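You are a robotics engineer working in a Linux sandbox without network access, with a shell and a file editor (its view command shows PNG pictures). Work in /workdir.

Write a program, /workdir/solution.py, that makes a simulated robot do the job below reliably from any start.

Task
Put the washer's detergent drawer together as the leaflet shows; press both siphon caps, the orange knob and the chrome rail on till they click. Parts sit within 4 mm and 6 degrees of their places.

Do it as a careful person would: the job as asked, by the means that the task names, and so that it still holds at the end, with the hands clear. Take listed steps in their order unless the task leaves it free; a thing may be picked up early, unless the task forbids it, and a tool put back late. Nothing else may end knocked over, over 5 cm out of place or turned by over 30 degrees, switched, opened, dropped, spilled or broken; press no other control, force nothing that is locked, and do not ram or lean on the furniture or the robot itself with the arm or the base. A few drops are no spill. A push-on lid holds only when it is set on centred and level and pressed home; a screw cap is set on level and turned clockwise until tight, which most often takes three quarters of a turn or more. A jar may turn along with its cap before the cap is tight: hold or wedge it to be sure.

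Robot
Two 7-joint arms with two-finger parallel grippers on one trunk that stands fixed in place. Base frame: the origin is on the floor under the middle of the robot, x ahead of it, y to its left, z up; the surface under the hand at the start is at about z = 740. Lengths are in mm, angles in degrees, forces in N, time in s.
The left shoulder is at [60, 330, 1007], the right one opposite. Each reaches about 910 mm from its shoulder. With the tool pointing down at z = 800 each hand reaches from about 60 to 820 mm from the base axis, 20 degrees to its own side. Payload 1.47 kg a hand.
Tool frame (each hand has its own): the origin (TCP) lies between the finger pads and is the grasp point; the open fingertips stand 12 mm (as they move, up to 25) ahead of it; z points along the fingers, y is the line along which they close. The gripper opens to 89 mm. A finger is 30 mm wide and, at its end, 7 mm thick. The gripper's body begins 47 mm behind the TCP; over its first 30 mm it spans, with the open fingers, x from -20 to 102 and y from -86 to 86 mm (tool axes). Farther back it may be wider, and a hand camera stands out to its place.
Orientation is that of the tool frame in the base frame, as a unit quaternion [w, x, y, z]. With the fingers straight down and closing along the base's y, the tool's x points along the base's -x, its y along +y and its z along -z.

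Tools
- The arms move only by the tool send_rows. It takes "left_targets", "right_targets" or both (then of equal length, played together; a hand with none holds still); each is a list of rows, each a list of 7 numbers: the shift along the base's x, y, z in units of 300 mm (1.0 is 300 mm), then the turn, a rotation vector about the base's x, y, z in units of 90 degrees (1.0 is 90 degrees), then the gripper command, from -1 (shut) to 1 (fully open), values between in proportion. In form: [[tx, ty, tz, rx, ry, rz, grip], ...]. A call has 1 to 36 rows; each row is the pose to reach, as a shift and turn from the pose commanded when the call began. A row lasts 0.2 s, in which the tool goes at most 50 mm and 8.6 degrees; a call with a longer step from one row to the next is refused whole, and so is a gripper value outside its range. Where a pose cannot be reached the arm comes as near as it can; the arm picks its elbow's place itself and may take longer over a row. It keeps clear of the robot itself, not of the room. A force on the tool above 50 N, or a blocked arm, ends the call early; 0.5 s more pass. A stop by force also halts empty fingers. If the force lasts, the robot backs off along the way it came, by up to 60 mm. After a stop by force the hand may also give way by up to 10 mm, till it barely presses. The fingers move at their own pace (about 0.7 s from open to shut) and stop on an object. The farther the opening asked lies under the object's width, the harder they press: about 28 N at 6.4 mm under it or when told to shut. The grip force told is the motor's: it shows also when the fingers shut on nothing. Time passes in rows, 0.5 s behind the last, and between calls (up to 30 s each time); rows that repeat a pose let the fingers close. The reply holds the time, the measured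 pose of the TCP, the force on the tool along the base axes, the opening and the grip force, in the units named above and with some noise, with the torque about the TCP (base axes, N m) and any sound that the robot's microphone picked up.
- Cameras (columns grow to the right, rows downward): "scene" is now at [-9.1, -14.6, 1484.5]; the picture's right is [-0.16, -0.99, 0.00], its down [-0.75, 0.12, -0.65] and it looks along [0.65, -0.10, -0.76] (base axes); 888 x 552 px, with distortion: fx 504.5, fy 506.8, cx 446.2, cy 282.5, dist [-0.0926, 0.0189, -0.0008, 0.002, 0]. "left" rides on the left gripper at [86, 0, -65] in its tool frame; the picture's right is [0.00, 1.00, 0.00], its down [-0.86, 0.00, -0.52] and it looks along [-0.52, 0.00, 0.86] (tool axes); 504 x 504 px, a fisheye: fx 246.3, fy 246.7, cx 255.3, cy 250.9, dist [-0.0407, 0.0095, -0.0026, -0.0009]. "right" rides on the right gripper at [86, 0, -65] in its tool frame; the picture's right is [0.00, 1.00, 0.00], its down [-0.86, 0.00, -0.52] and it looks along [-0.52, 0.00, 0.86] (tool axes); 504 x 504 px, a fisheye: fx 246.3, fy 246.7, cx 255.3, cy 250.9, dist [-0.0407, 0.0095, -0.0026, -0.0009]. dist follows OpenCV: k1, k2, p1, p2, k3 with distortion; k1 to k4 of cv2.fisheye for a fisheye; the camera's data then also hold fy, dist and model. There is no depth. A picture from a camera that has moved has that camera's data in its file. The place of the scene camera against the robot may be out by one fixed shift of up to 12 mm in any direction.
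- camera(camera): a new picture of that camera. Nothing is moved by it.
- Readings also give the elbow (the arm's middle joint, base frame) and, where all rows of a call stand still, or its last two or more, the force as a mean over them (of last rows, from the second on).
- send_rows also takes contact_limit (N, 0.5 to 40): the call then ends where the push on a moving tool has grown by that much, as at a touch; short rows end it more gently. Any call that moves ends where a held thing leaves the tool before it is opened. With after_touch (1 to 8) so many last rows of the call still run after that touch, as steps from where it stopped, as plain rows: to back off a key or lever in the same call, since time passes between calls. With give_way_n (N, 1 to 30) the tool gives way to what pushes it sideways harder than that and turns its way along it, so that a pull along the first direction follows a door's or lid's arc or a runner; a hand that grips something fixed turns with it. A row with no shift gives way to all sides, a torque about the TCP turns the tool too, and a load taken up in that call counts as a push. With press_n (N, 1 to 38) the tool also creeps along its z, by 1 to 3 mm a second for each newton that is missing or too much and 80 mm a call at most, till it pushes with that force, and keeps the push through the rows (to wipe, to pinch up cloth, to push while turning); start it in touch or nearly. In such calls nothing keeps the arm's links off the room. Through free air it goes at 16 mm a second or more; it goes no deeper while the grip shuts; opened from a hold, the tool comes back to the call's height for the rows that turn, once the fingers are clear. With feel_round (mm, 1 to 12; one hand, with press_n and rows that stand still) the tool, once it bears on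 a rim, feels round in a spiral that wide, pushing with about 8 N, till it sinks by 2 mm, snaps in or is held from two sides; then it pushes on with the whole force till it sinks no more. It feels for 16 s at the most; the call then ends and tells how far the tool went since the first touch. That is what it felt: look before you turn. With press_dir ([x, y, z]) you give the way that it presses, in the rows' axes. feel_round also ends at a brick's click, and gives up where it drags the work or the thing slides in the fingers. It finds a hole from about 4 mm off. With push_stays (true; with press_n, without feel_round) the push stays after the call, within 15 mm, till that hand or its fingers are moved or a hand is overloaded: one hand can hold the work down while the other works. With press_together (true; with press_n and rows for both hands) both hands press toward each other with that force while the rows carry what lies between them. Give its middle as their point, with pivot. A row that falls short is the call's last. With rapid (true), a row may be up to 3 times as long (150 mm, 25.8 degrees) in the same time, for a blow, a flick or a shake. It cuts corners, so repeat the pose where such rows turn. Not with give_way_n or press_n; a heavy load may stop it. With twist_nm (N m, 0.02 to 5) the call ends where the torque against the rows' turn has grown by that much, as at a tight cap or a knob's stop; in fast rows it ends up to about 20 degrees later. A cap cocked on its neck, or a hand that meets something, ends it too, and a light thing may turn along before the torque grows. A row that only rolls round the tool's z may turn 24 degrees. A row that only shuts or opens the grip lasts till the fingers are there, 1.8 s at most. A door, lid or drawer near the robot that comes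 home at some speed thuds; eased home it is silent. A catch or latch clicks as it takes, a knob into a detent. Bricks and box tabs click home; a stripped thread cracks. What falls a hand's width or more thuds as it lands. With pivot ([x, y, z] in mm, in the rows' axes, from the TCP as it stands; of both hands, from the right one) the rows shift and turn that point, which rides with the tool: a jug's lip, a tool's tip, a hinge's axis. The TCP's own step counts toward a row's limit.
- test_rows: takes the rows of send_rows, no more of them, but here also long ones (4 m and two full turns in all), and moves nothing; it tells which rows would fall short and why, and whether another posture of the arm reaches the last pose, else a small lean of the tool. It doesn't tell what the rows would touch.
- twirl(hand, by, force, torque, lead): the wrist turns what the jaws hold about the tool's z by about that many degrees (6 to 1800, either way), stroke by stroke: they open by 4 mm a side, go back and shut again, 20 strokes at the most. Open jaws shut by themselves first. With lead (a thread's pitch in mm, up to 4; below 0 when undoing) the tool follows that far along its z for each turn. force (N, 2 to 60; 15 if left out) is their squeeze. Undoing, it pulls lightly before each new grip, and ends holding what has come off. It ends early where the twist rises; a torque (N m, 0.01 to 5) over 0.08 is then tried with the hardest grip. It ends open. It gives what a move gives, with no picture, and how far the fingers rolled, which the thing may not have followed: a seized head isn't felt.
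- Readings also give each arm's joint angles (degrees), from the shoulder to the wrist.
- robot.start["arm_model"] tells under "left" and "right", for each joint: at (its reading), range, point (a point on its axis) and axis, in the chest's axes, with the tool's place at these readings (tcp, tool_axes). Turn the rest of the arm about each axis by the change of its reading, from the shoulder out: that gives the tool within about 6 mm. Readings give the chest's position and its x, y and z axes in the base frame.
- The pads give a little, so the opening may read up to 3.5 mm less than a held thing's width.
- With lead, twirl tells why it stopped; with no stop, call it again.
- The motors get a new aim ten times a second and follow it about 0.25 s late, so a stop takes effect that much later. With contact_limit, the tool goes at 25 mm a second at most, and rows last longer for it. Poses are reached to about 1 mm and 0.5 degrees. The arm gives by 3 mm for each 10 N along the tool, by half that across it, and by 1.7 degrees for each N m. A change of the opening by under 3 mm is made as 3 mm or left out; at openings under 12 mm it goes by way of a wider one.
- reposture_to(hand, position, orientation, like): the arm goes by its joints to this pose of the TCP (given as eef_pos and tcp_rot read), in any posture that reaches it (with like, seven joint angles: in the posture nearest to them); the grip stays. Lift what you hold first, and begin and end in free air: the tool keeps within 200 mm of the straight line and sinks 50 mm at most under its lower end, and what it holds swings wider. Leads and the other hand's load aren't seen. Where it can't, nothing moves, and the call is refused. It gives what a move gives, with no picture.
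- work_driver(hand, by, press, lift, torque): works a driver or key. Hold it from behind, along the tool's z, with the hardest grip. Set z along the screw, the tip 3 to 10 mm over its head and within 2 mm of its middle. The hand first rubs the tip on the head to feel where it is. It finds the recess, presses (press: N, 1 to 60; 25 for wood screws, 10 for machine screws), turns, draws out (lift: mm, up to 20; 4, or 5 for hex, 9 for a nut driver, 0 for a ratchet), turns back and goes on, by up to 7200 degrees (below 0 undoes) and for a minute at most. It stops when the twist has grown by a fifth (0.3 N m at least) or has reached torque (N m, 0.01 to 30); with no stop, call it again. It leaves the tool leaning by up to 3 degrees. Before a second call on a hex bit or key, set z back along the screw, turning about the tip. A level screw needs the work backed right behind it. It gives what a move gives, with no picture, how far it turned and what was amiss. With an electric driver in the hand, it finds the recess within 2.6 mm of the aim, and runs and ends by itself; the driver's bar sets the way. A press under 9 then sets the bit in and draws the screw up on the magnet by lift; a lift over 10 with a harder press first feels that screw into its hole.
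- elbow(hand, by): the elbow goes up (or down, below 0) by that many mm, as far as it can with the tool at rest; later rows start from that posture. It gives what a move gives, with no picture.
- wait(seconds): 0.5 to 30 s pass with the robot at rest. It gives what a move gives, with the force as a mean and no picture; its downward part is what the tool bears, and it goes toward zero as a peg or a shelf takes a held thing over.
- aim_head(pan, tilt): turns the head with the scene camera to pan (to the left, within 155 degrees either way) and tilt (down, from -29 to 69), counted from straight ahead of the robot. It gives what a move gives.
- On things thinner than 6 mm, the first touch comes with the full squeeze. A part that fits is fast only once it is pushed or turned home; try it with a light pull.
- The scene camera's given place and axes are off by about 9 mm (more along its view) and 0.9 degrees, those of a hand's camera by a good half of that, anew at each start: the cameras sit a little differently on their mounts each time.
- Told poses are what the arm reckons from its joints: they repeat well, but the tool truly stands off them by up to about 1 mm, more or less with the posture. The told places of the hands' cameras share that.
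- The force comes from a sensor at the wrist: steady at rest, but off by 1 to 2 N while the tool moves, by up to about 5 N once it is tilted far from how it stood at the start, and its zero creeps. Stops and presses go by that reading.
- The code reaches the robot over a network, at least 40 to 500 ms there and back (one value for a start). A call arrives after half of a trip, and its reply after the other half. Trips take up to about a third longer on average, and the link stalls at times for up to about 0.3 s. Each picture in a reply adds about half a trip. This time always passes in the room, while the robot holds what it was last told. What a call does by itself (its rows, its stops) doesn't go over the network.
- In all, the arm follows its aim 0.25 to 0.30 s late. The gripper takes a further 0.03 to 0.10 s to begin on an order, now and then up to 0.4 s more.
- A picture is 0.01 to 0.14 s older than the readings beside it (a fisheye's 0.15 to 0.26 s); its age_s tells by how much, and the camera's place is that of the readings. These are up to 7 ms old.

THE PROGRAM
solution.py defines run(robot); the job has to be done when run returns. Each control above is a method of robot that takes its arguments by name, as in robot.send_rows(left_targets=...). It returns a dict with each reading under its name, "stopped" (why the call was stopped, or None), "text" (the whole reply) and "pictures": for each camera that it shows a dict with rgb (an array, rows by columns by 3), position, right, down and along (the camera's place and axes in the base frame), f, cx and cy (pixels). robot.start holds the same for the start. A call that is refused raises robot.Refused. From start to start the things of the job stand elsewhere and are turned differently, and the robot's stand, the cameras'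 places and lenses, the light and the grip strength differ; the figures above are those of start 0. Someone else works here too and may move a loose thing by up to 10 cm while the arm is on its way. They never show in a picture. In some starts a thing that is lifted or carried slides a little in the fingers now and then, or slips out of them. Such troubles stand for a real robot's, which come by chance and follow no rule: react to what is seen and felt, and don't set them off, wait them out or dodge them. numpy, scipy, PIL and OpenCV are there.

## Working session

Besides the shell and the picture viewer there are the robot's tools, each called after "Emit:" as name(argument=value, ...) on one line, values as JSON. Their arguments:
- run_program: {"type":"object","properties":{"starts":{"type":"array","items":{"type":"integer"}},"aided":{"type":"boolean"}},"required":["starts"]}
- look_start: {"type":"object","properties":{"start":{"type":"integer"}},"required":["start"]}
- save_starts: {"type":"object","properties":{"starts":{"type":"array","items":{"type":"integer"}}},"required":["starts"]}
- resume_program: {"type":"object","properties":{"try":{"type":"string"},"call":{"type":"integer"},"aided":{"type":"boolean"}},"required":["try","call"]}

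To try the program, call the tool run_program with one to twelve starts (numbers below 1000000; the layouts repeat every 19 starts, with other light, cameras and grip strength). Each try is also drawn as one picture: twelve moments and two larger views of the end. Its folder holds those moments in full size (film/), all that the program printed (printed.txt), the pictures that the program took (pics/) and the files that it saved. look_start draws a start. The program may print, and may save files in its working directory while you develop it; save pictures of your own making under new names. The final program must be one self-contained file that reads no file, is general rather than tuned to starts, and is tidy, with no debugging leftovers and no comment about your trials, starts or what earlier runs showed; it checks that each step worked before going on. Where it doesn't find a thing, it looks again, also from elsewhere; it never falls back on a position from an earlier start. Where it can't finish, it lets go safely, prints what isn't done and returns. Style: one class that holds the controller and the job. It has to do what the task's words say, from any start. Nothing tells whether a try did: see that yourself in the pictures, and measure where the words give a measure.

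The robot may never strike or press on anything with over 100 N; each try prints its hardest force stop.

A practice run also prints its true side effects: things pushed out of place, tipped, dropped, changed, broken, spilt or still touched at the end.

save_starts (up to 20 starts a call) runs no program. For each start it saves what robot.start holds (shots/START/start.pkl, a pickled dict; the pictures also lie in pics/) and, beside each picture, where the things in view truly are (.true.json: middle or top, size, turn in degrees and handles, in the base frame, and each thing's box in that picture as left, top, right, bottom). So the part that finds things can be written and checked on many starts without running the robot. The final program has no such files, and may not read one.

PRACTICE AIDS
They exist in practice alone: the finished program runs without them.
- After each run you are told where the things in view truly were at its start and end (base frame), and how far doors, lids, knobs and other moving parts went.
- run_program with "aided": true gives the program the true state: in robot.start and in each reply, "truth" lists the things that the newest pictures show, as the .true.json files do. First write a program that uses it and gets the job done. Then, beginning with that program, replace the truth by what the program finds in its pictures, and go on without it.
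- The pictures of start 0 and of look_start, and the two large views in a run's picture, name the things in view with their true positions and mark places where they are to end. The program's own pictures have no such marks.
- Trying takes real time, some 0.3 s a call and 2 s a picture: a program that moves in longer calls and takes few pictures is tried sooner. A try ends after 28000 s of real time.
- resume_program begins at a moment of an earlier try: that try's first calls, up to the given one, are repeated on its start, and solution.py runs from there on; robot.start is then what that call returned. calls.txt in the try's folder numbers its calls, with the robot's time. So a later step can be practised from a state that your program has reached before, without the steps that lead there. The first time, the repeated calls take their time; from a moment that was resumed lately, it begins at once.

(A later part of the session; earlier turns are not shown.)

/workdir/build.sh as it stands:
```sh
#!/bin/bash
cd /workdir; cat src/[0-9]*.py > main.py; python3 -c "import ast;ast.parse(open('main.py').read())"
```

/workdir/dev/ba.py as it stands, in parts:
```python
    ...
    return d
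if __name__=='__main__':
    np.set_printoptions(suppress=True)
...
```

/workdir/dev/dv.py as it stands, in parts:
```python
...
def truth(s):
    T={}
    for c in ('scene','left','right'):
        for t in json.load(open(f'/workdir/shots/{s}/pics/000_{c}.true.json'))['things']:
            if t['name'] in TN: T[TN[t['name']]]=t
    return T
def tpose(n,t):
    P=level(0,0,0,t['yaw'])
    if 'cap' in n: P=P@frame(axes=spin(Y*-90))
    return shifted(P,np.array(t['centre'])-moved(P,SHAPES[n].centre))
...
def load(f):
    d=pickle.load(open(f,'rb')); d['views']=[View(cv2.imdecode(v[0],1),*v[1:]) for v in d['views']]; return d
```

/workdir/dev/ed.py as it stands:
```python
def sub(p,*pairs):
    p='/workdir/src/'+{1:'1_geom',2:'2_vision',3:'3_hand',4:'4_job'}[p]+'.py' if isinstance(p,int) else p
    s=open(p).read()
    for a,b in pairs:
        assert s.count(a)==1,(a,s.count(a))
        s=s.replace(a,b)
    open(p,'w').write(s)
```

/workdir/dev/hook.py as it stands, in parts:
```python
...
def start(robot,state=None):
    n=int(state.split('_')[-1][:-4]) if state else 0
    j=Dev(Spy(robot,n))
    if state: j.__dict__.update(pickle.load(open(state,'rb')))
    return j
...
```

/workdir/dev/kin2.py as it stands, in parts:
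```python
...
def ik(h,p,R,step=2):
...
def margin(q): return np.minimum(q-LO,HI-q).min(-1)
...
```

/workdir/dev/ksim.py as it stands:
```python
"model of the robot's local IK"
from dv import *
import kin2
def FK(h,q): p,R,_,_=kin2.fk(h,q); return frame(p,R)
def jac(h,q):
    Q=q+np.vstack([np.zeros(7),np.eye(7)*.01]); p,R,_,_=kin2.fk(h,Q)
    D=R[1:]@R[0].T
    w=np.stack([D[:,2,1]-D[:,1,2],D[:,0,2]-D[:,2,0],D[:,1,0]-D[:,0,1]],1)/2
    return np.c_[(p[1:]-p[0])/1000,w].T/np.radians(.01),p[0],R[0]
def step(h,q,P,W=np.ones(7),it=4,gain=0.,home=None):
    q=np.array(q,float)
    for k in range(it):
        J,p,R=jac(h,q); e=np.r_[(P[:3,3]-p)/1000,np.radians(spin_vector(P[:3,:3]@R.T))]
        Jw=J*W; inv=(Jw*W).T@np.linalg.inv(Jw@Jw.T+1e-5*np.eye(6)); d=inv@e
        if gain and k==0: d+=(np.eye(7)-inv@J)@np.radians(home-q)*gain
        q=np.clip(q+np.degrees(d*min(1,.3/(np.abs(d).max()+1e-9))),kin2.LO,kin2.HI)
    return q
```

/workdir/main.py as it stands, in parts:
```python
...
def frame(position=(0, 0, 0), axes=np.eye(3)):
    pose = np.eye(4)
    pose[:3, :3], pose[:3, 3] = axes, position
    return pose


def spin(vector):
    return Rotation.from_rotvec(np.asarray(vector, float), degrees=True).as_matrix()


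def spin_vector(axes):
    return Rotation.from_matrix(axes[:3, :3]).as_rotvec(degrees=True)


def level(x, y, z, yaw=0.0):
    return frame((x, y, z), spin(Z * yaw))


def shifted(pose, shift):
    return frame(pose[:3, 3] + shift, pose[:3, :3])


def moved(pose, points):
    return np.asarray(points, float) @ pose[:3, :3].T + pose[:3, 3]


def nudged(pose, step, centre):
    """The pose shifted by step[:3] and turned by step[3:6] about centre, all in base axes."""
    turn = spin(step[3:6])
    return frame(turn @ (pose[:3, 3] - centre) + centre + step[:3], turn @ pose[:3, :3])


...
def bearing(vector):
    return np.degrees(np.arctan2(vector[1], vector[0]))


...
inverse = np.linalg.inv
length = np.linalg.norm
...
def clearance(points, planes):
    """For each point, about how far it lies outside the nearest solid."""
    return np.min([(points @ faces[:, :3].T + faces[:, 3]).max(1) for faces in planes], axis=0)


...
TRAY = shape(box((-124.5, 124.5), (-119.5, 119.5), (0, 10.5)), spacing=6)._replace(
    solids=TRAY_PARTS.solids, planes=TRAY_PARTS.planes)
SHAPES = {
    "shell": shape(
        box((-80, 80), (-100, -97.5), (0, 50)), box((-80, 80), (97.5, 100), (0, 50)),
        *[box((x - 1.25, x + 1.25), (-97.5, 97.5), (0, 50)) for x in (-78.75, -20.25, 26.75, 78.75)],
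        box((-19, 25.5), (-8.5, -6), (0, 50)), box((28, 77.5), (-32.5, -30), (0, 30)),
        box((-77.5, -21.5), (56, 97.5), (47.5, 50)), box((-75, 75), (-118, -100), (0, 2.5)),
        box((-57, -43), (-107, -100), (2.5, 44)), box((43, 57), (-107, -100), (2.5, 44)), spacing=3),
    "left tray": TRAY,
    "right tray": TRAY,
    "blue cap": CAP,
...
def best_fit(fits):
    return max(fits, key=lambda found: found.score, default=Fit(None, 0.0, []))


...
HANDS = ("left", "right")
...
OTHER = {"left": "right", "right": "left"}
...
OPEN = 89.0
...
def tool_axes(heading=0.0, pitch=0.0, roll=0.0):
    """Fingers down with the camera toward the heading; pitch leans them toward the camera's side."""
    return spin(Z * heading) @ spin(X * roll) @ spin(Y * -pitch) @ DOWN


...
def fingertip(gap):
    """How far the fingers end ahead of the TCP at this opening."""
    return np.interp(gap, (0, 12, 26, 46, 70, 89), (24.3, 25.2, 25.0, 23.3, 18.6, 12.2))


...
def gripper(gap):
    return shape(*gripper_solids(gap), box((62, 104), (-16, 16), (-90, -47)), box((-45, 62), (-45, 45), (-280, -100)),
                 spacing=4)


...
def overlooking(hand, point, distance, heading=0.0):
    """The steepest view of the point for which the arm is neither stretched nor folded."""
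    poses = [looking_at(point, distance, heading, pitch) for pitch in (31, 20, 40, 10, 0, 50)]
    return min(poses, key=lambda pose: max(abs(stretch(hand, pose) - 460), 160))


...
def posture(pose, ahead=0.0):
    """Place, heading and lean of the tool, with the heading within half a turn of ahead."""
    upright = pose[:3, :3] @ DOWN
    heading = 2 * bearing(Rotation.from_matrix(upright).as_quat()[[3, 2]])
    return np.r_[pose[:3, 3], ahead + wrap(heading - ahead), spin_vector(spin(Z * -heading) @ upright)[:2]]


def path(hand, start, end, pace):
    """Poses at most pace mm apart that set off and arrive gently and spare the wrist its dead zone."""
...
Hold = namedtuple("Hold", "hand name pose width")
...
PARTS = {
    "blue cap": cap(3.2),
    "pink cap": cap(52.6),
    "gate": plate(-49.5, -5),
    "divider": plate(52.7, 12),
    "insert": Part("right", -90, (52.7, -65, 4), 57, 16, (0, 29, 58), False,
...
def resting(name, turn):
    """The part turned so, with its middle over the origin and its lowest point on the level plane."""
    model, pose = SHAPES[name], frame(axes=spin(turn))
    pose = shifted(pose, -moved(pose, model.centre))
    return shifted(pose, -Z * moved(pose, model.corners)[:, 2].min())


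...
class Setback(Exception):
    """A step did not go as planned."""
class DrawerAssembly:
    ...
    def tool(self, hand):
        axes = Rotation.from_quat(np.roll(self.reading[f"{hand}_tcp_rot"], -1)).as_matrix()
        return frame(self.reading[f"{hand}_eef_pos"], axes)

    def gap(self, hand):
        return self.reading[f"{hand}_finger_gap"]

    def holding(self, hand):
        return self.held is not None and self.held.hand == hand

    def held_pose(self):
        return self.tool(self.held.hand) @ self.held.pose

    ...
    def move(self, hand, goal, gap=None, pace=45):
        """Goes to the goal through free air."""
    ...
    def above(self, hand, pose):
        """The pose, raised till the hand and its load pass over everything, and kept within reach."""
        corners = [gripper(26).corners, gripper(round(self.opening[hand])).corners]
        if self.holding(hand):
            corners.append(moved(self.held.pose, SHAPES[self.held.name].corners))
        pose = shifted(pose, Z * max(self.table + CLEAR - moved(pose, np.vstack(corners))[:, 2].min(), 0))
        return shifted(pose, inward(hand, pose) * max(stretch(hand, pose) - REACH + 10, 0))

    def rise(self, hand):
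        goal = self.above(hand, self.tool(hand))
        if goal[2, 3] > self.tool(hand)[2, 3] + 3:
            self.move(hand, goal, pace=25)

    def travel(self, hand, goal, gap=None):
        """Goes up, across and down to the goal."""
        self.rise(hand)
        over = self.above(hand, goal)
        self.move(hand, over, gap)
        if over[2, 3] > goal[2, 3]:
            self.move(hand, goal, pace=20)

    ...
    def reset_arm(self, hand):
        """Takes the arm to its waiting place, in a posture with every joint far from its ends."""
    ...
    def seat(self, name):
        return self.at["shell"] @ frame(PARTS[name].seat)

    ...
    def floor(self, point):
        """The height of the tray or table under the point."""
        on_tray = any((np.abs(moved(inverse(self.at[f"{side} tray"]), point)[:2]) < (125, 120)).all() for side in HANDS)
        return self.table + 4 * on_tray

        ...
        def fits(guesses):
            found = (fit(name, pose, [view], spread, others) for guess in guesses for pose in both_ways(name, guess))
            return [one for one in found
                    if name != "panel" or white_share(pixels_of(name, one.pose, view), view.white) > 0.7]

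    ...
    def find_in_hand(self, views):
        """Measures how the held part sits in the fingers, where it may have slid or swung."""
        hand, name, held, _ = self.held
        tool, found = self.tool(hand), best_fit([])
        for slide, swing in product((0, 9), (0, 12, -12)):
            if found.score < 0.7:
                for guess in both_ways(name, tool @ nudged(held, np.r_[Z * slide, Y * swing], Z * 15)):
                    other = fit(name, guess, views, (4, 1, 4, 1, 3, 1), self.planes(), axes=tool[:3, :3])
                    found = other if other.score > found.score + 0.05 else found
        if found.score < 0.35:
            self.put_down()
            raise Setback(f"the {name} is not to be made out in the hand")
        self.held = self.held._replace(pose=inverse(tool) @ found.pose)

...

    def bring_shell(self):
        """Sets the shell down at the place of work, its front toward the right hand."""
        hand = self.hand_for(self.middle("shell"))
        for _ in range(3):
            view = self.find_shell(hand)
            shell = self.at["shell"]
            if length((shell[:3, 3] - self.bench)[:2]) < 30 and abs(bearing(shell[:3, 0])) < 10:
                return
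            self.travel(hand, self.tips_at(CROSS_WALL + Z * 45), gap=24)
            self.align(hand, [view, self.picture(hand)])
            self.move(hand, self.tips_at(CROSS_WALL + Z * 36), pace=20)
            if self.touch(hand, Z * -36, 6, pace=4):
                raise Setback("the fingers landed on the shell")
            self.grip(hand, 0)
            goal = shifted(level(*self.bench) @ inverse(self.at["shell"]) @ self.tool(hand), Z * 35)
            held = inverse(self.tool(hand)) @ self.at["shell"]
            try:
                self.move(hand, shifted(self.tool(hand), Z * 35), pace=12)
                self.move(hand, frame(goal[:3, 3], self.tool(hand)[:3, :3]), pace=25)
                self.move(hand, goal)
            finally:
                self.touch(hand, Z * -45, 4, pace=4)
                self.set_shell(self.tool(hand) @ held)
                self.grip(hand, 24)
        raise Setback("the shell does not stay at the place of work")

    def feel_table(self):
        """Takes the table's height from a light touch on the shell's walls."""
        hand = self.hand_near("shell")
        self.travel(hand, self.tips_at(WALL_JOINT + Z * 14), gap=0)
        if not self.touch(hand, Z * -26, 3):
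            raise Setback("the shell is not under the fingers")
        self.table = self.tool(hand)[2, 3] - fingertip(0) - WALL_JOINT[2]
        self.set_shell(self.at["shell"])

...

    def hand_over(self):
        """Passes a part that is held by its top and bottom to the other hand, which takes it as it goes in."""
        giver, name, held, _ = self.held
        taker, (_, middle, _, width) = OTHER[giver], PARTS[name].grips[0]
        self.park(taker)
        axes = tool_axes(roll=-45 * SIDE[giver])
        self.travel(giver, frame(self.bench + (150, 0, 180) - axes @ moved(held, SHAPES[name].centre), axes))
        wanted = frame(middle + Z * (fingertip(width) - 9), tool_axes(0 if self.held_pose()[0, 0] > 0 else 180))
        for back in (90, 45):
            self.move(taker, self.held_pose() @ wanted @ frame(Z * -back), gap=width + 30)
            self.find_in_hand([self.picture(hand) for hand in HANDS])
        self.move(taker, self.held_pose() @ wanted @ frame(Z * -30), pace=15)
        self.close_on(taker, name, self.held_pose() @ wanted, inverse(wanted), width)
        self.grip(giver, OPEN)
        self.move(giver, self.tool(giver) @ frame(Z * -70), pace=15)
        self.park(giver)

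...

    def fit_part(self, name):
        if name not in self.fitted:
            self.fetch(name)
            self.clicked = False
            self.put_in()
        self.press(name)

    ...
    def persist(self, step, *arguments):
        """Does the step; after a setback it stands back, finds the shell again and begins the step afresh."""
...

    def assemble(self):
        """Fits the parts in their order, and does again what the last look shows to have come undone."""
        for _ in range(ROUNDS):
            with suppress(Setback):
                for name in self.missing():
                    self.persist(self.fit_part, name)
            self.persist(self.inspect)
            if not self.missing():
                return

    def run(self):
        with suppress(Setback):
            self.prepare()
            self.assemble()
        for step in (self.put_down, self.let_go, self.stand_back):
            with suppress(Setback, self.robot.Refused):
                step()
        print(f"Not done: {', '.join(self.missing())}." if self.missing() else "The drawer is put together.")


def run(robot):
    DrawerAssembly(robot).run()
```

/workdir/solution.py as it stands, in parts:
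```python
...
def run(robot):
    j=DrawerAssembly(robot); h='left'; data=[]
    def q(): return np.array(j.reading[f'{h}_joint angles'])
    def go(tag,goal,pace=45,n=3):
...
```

```bash
cd /workdir
python3 - <<'E'
import sys; sys.path.insert(0,'dev')
from ed import sub
sub(3,('''[(0, (0, 0, 44), Y, 26), (30, (0, 0, 27), Z, 54)]''','''[(0, (0, 0, 44), Y, 26), (20, (0, 0, 13), Y, 19), (30, (0, 0, 27), Z, 54)]'''))
sub(4,('''        """Goes up, across and down to the goal."""
        self.rise(hand)
''','''        """Goes up, across and down to the goal. The tool turns upright, as a far lean would flip the wrist."""
        self.rise(hand)
        ends = self.tool(hand), goal
        headings = [posture(pose)[3] for pose in ends]
        for pose, heading in zip(ends, headings):
            if pose[2, 0] > 0.5 and abs(headings[1] - headings[0]) > 30:
                self.move(hand, self.above(hand, frame(pose[:3, 3], tool_axes(heading))), gap)
'''),
('''        found = best_fit(fits([self.at[name]] if name in self.at else []))
''','''        last = [self.at[name]] if name in self.at else []
        found = best_fit(fits(last if name in self.fallen else [self.settled(name, pose) for pose in last]))
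'''),
('''    def room(self, pose, gap, names):''','''    def settled(self, name, pose):
        """The pose, lowered or raised till the part touches the tray or table."""
        corners = moved(pose, SHAPES[name].corners)
        return shifted(pose, Z * (self.floor(corners.mean(0)) - corners[:, 2].min()))

    def room(self, pose, gap, names):'''),
('''            self.at[name] = shifted(pose, Z * (self.table - moved(pose, SHAPES[name].corners)[:, 2].min()))
''','''            self.at[name] = self.settled(name, pose)
'''))
E
./build.sh
cat > dev/fake.py <<'E'
"kinematics-only run of the whole job"
from ksim import *
import main,io,contextlib,time
class Refused(Exception): pass
class Bot:
    Refused=Refused
    def __init__(s,st):
        s.q={h:np.array(st[f'{h}_joint angles'],float) for h in HANDS}; s.gap={h:89. for h in HANDS}; s.t=0; s.log=[]; s.start=s.read(); s.job=None; s.min6=180; s.marg=180
    def read(s,text=''):
        r=dict(text=text,stopped=None,time=s.t)
        for h in HANDS:
            P=FK(h,s.q[h]); r[f'{h}_eef_pos']=P[:3,3]; r[f'{h}_tcp_rot']=np.roll(Rotation.from_matrix(P[:3,:3]).as_quat(),1); r[f'{h}_finger_gap']=s.gap[h]; r[f'{h}_joint angles']=s.q[h]
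        return r
    def send_rows(s,contact_limit=None,**k):
        (key,rows),=k.items(); h=key.split('_')[0]; A=FK(h,s.q[h]); last=A; j=s.job
        if len(rows)>36: raise Refused('too many rows')
        s.t+=.2*len(rows)+.9
        s.gap[h]=j.held.width if j.holding(h) and j.opening[h]<j.held.width else j.opening[h]
        for r in rows:
            P=frame(A[:3,3]+np.array(r[:3])*300,spin(np.array(r[3:6])*90)@A[:3,:3]); d=(P-last)[:3,3]; w=spin_vector(P@inverse(last))
            if length(d)>50.01 or length(w)>8.61: raise Refused(f'long step {length(d):.0f} {length(w):.1f}')
            n=1+int(max(length(d)/20,length(w)/4))
            for i in range(n): s.q[h]=step(h,s.q[h],nudged(last,np.r_[d,w]*(i+1)/n,last[:3,3]),it=2 if i==n-1 else 1)
            last=P; Q=FK(h,s.q[h]); q=s.q[h]
            if j.bench is not None:
                s.min6=min(s.min6,q[5]); s.marg=min(s.marg,kin2.margin(q))
            if length((Q-P)[:3,3])>3 or length(spin_vector(Q@inverse(P)))>2:
                print('   short',h,where(),q.round(),posture(P).round()); return s.read('out of reach')
            if not contact_limit and len(rows)>2: j.check(h,Q)
        return s.read()
    def reposture_to(s,hand,position,orientation,like):
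        R=Rotation.from_quat(np.roll(orientation,-1)).as_matrix(); qs=kin2.ik(hand,np.array(position),R); q=qs[np.argmin(length(qs-like,axis=1))]
        s.q[hand]=step(hand,q,frame(position,R)); s.t+=4; return s.read()
def where():
    f=sys._getframe(); n=[]
    while f:
        if f.f_code.co_filename.endswith('main.py'): n.append(f.f_code.co_name)
        f=f.f_back
    return '<'.join(x for x in n if x not in('send','move','persist','run','assemble','fit_part'))
class Fake(DrawerAssembly):
    drops=(); hits=None
    def check(s,h,P):
        if s.bench is None or 'bring_shell' in (w:=where()): return
        o=OTHER[h]; O=FK(o,s.robot.q[o])
        if length((O-P)[:3,3])<450:
            a,b=gripper(round(s.robot.gap[h])),gripper(round(s.robot.gap[o])); c=clearance(moved(inverse(O)@P,a.points),b.planes).min()
            if c<(1 if 'hand_over' in w else 25) and (w,'hands') not in s.hits: s.hits.add((w,'hands')); print('   hands near',w,round(c))
        if P[2,3]>s.table+140: return
        at,s.at=s.at,s.world
        for n in s.world:
            if not(s.held and s.held.name==n) and s.room(P,s.robot.gap[h],[n])<-1.5 and (w,n) not in s.hits: s.hits.add((w,n)); print('   gripper hits',n,w,round(s.room(P,s.robot.gap[h],[n])))
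        s.at=at
    def picture(s,c): return None
    def look_around(s):
        for h in HANDS: s.reset_arm(h)
        s.at.update({n:s.world[n] for n in('shell','left tray','right tray')}); s.bench=s.bench0
    def find_shell(s,hand): s.travel(hand,overlooking(hand,moved(s.at['shell'],Z*50),230),gap=OPEN)
    def set_shell(s,p): super().set_shell(p); s.world['shell']=s.at['shell']
    def align(s,*a): pass
    def refit_shell(s,*a): pass
    def measure(s): pass
    def find_in_hand(s,v): pass
    def observe(s,hand,centre,wanted):
        for n in PARTS:
            if n not in s.fitted and length((moved(s.world[n],SHAPES[n].centre)-centre)[:2])<200 and (n!='rail' or n==wanted): s.at[n]=s.world[n]
        return .9*(length((moved(s.world[wanted],SHAPES[wanted].centre)-centre)[:2])<200)
    def touch(s,hand,shift,force,pace=2):
        w=sys._getframe(1).f_code.co_name; z=s.tool(hand)[2,3]; stop=None
        if w=='feel_table': stop=790+fingertip(0)-z
        if w=='bring_shell' and force==4: stop=-35
        if w in('put_down','let_go'): stop=s.table-moved(s.held_pose(),SHAPES[s.held.name].corners)[:,2].min()
        if w=='put_in': stop=(s.seat(s.held.name)-s.held_pose())[2,3]
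        if w=='press': l=sys._getframe(1).f_locals; stop=l['home'][2,3]-z; s.clicked=True
        hit=stop is not None and stop>shift[2]
        super().touch(hand,Z*stop if hit else shift,force,pace); return hit
    def close_on(s,hand,name,tool,held,width):
        s.touch(hand,(tool-s.tool(hand))[:3,3],5,pace=4); s.opening[hand]=width-10; s.robot.gap[hand]=width; s.reading=s.robot.read(); s.held=Hold(hand,name,held,width); s.lifts+=1
        if VERB: print('  grasp',name,hand,posture(tool).round(),width,s.robot.q[hand].round())
    def release(s,m):
        n=s.held.name; s.world[n]=s.held_pose()
        if m<10: s.world[n]=s.seat(n)
        elif 'cap' in n and abs(s.world[n][2,2])<.5: pass
        super().release(m)
    def put_in(s):
        n=s.held.name
        if n in s.drops:
            s.drops.remove(n); s.rise(s.held.hand); p=s.held_pose(); s.robot.gap[s.held.hand]=0; s.opening[s.held.hand]=0; s.held=None; s.fallen.add(n)
            turn=RESTS[n][s.rng.integers(len(RESTS[n]))]; t=s.rng.uniform(0,.8); c=s.origin[n][:3,3]*(1-t)+t*s.seat(n)[:3,3]
            s.world[n]=scatter(s,n,turn,lambda:c+s.rng.normal(0,50,3)); s.at[n]=s.world[n]
            print('  dropped',n,turn,moved(s.world[n],SHAPES[n].centre).round(),round(bearing(s.world[n][:3,0])),round(bearing(s.world[n][:3,2]))); raise Setback('drop')
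        super().put_in()
    def calibrate(s,hand):
        with contextlib.suppress(AttributeError): super().calibrate(hand)
    def inspect(s):
        with contextlib.suppress(AttributeError): super().inspect()
RESTS={n:list(PARTS[n].rests) for n in PARTS}; RESTS['panel']=RESTS['panel'][1:]; RESTS['gate']=RESTS['divider']=RESTS['gate'][1:]
for n in PARTS:
    if 'cap' in n: RESTS[n]=RESTS[n][:1]*4+RESTS[n]
def scatter(s,n,turn,spot):
    at,s.at=s.at,s.world
    while True:
        c=spot(); P=level(c[0],c[1],0,s.rng.uniform(0,360))@resting(n,turn); P=s.settled(n,P); pts=moved(P,SHAPES[n].points)
        if c[0]<s.bench0[0]-130: continue
        if all(clearance(moved(inverse(Q),pts+Z*.5),SHAPES[m].planes).min()>(0 if 'tray' in m else 2) for m,Q in s.world.items() if m!=n) and not(np.abs(moved(inverse(s.world['shell']),c)[:2])<(80,100)).all(): s.at=at; return P
VERB=0
def trial(seed,drops=(),parts=None):
    lay=seed%19; st=pickle.load(open(f'/workdir/shots/{lay}/start.pkl','rb')); T=truth(lay); bot=Bot(st); j=Fake(bot); bot.job=j; j.hits=set(); j.lifts=0
    j.rng=np.random.default_rng(seed); W=j.world={}
    for side,ref,off in (('right','rail',(0,-15)),('left','knob',(-70,-50))):
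        t=T.get(f'{side} tray'); W[f'{side} tray']=level(*t['centre'][:2],740,t['yaw']) if t else level(*T[ref]['centre'][:2],740,T[ref]['yaw'])@frame((off[0]*-1,off[1]*(1 if side=='right' else -1),0))
    W['shell']=level(*T['shell']['centre'][:2],740,T['shell']['yaw'])@frame((0,9,0))
    for n in PARTS:
        if 'cap' not in n: W[n]=tpose(n,T[n]) if n in T else W['left tray']@frame((-70,-50,4))
    j.bench0=np.array([min(445,min(moved(W[f'{h} tray'],TRAY.corners)[:,0].min() for h in HANDS)-j.rng.uniform(90,125)),j.rng.uniform(-35,10),740])
    for n in PARTS:
        if 'cap' in n: W[n]=scatter(j,n,PARTS[n].rests[0],lambda:moved(W['left tray'],(j.rng.uniform(-100,100),j.rng.uniform(-95,45),0)))
    j.origin=dict(W); j.drops=list(drops); out=io.StringIO(); t0=time.time()
    if parts is not None:
        for n in PARTS:
            if n==parts[0]: break
            j.pre=getattr(j,'pre',[])+[n]
    with contextlib.redirect_stdout(out):
        if parts is None: j.run()
        else:
            j.look_around(); j.set_shell(level(*j.bench)); j.fitted=list(getattr(j,'pre',[])); j.set_shell(j.at['shell']); W.update({n:j.seat(n) for n in j.fitted})
            try:
                for n in parts: j.persist(j.fit_part,n)
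            except Setback: print('FAILED')
    o=[l for l in out.getvalue().split('\n') if l and 'put together' not in l and 'Setback: drop' not in l]
    print(f'{seed} bench {j.bench0[0]:.0f} t={bot.t:.0f} lifts {j.lifts} minJ6 {bot.min6:.0f} margin {bot.marg:.0f} cpu {time.time()-t0:.0f}',*list(dict.fromkeys(o))[:9],sep='\n ' if len(o)>1 else ' ',flush=True)
if __name__=='__main__':
    a=sys.argv; VERB='-v' in a; a=[x for x in a if x!='-v']
    for seed in range(int(a[1]),int(a[2])):
        trial(seed,a[4].split(',') if len(a)>4 else (),a[3].split(',') if len(a)>3 and a[3]!='all' else None)
E
export OMP_NUM_THREADS=1 OPENBLAS_NUM_THREADS=1; python3 dev/fake.py 0 2 -v 2>&1 | tail -30
```

```text
0 bench 408 t=637 lifts 11 minJ6 10 margin 14 cpu 5
   grasp blue cap left [572. 338. 778. -67.  -0.   0.] 19 [ -8.  24.   7. 119.  -5.  37. -65.]
   grasp blue cap left [404. 193. 769. -80.   0. -55.] 26 [  39.   20.  -43.  150.   91.   67. -161.]
   grasp pink cap left [636. 125. 774. -97.  -0.  -0.] 26 [ 11.  41.  10.  92.  -9.  48. -72.]
   grasp pink cap left [404. 193. 769. -80.  -0. -55.] 26 [  98.  -51. -108.  156.   33.   13. -129.]
   grasp gate left [710. 157. 814. -97.   0.   0.] 12 [ 18.  50.  -4.  68.   4.  62. -84.]
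   grasp divider left [725. 276. 814. -97.   0.   0.] 12 [  5.  49.  -1.  71.   1.  61. -93.]
   grasp insert right [ 614. -249.  810.  -99.    0.    0.] 60 [  7.  28.   1. 106.  -1.  46. 108.]
   grasp cover right [ 594. -383.  781.   -9.    0.    0.] 30 [ -1.  28.  -5. 113.   4.  40.   1.]
   grasp knob left [617. 299. 773. -12.   0.   0.] 24 [ 19.  33. -18. 107.  14.  42. -18.]
1 bench 362 t=557 lifts 9 minJ6 8 margin 10 cpu 4
   grasp blue cap left [616. 319. 776. -72.  11. -54.] 26 [ -37.   37.   25.  116.   70.   42. -150.]
   grasp pink cap left [596. 249. 773. -33.   0. -55.] 26 [ -13.   26.   15.  129.  135.   31. -165.]
   grasp gate left [662. 162. 814. -86.   0.   0.] 12 [  3.  41.  16.  86. -13.  55. -63.]
   grasp divider left [655. 281. 814. -86.   0.   0.] 12 [ -9.  35.  17.  95. -12.  51. -74.]
   grasp insert right [ 557. -243.  810.  -85.    0.    0.] 60 [ -5.  20.  15. 120.  -8.  41. 100.]
   grasp cover right [ 568. -378.  781.    5.    0.    0.] 30 [-12.  24.   7. 119.  -5.  37.  -7.]
   grasp knob left [544. 285. 773.  -1.   0.   0.] 24 [  1.  21.   4. 125.  -2.  34.   6.]
   grasp panel right [ 692. -302.  823.  -85.    0.    0.] 13.5 [ 3. 40. -1. 84.  0. 56. 87.]
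   grasp rail right [ 633. -307.  771.  -85.    0.    0.] 22 [ 10.  35.  -8. 103.   7.  43.  83.]
```

```bash
cd /workdir && cat build.sh pr.sh && wc -l src/* dev/*.py
```

```text
#!/bin/bash
cd /workdir; cat src/[0-9]*.py > main.py; python3 -c "import ast;ast.parse(open('main.py').read())"
#!/bin/bash
for d in /workdir/runs/$1*; do echo "## $d"; cut -c1-${2:-260} $d/printed.txt | grep -v -E '^(left_|right_|chest|head pan|left j|right j|    )'; done
   171 src/1_geom.py
   299 src/2_vision.py
   191 src/3_hand.py
   699 src/4_job.py
    54 dev/ba.py
    76 dev/base.py
    30 dev/dims.py
    55 dev/dv.py
     7 dev/ed.py
   134 dev/fake.py
    34 dev/geo.py
   102 dev/hook.py
    22 dev/kin.py
    39 dev/kin2.py
    17 dev/ksim.py
    19 dev/mont.py
    26 dev/orth.py
  1975 total
```

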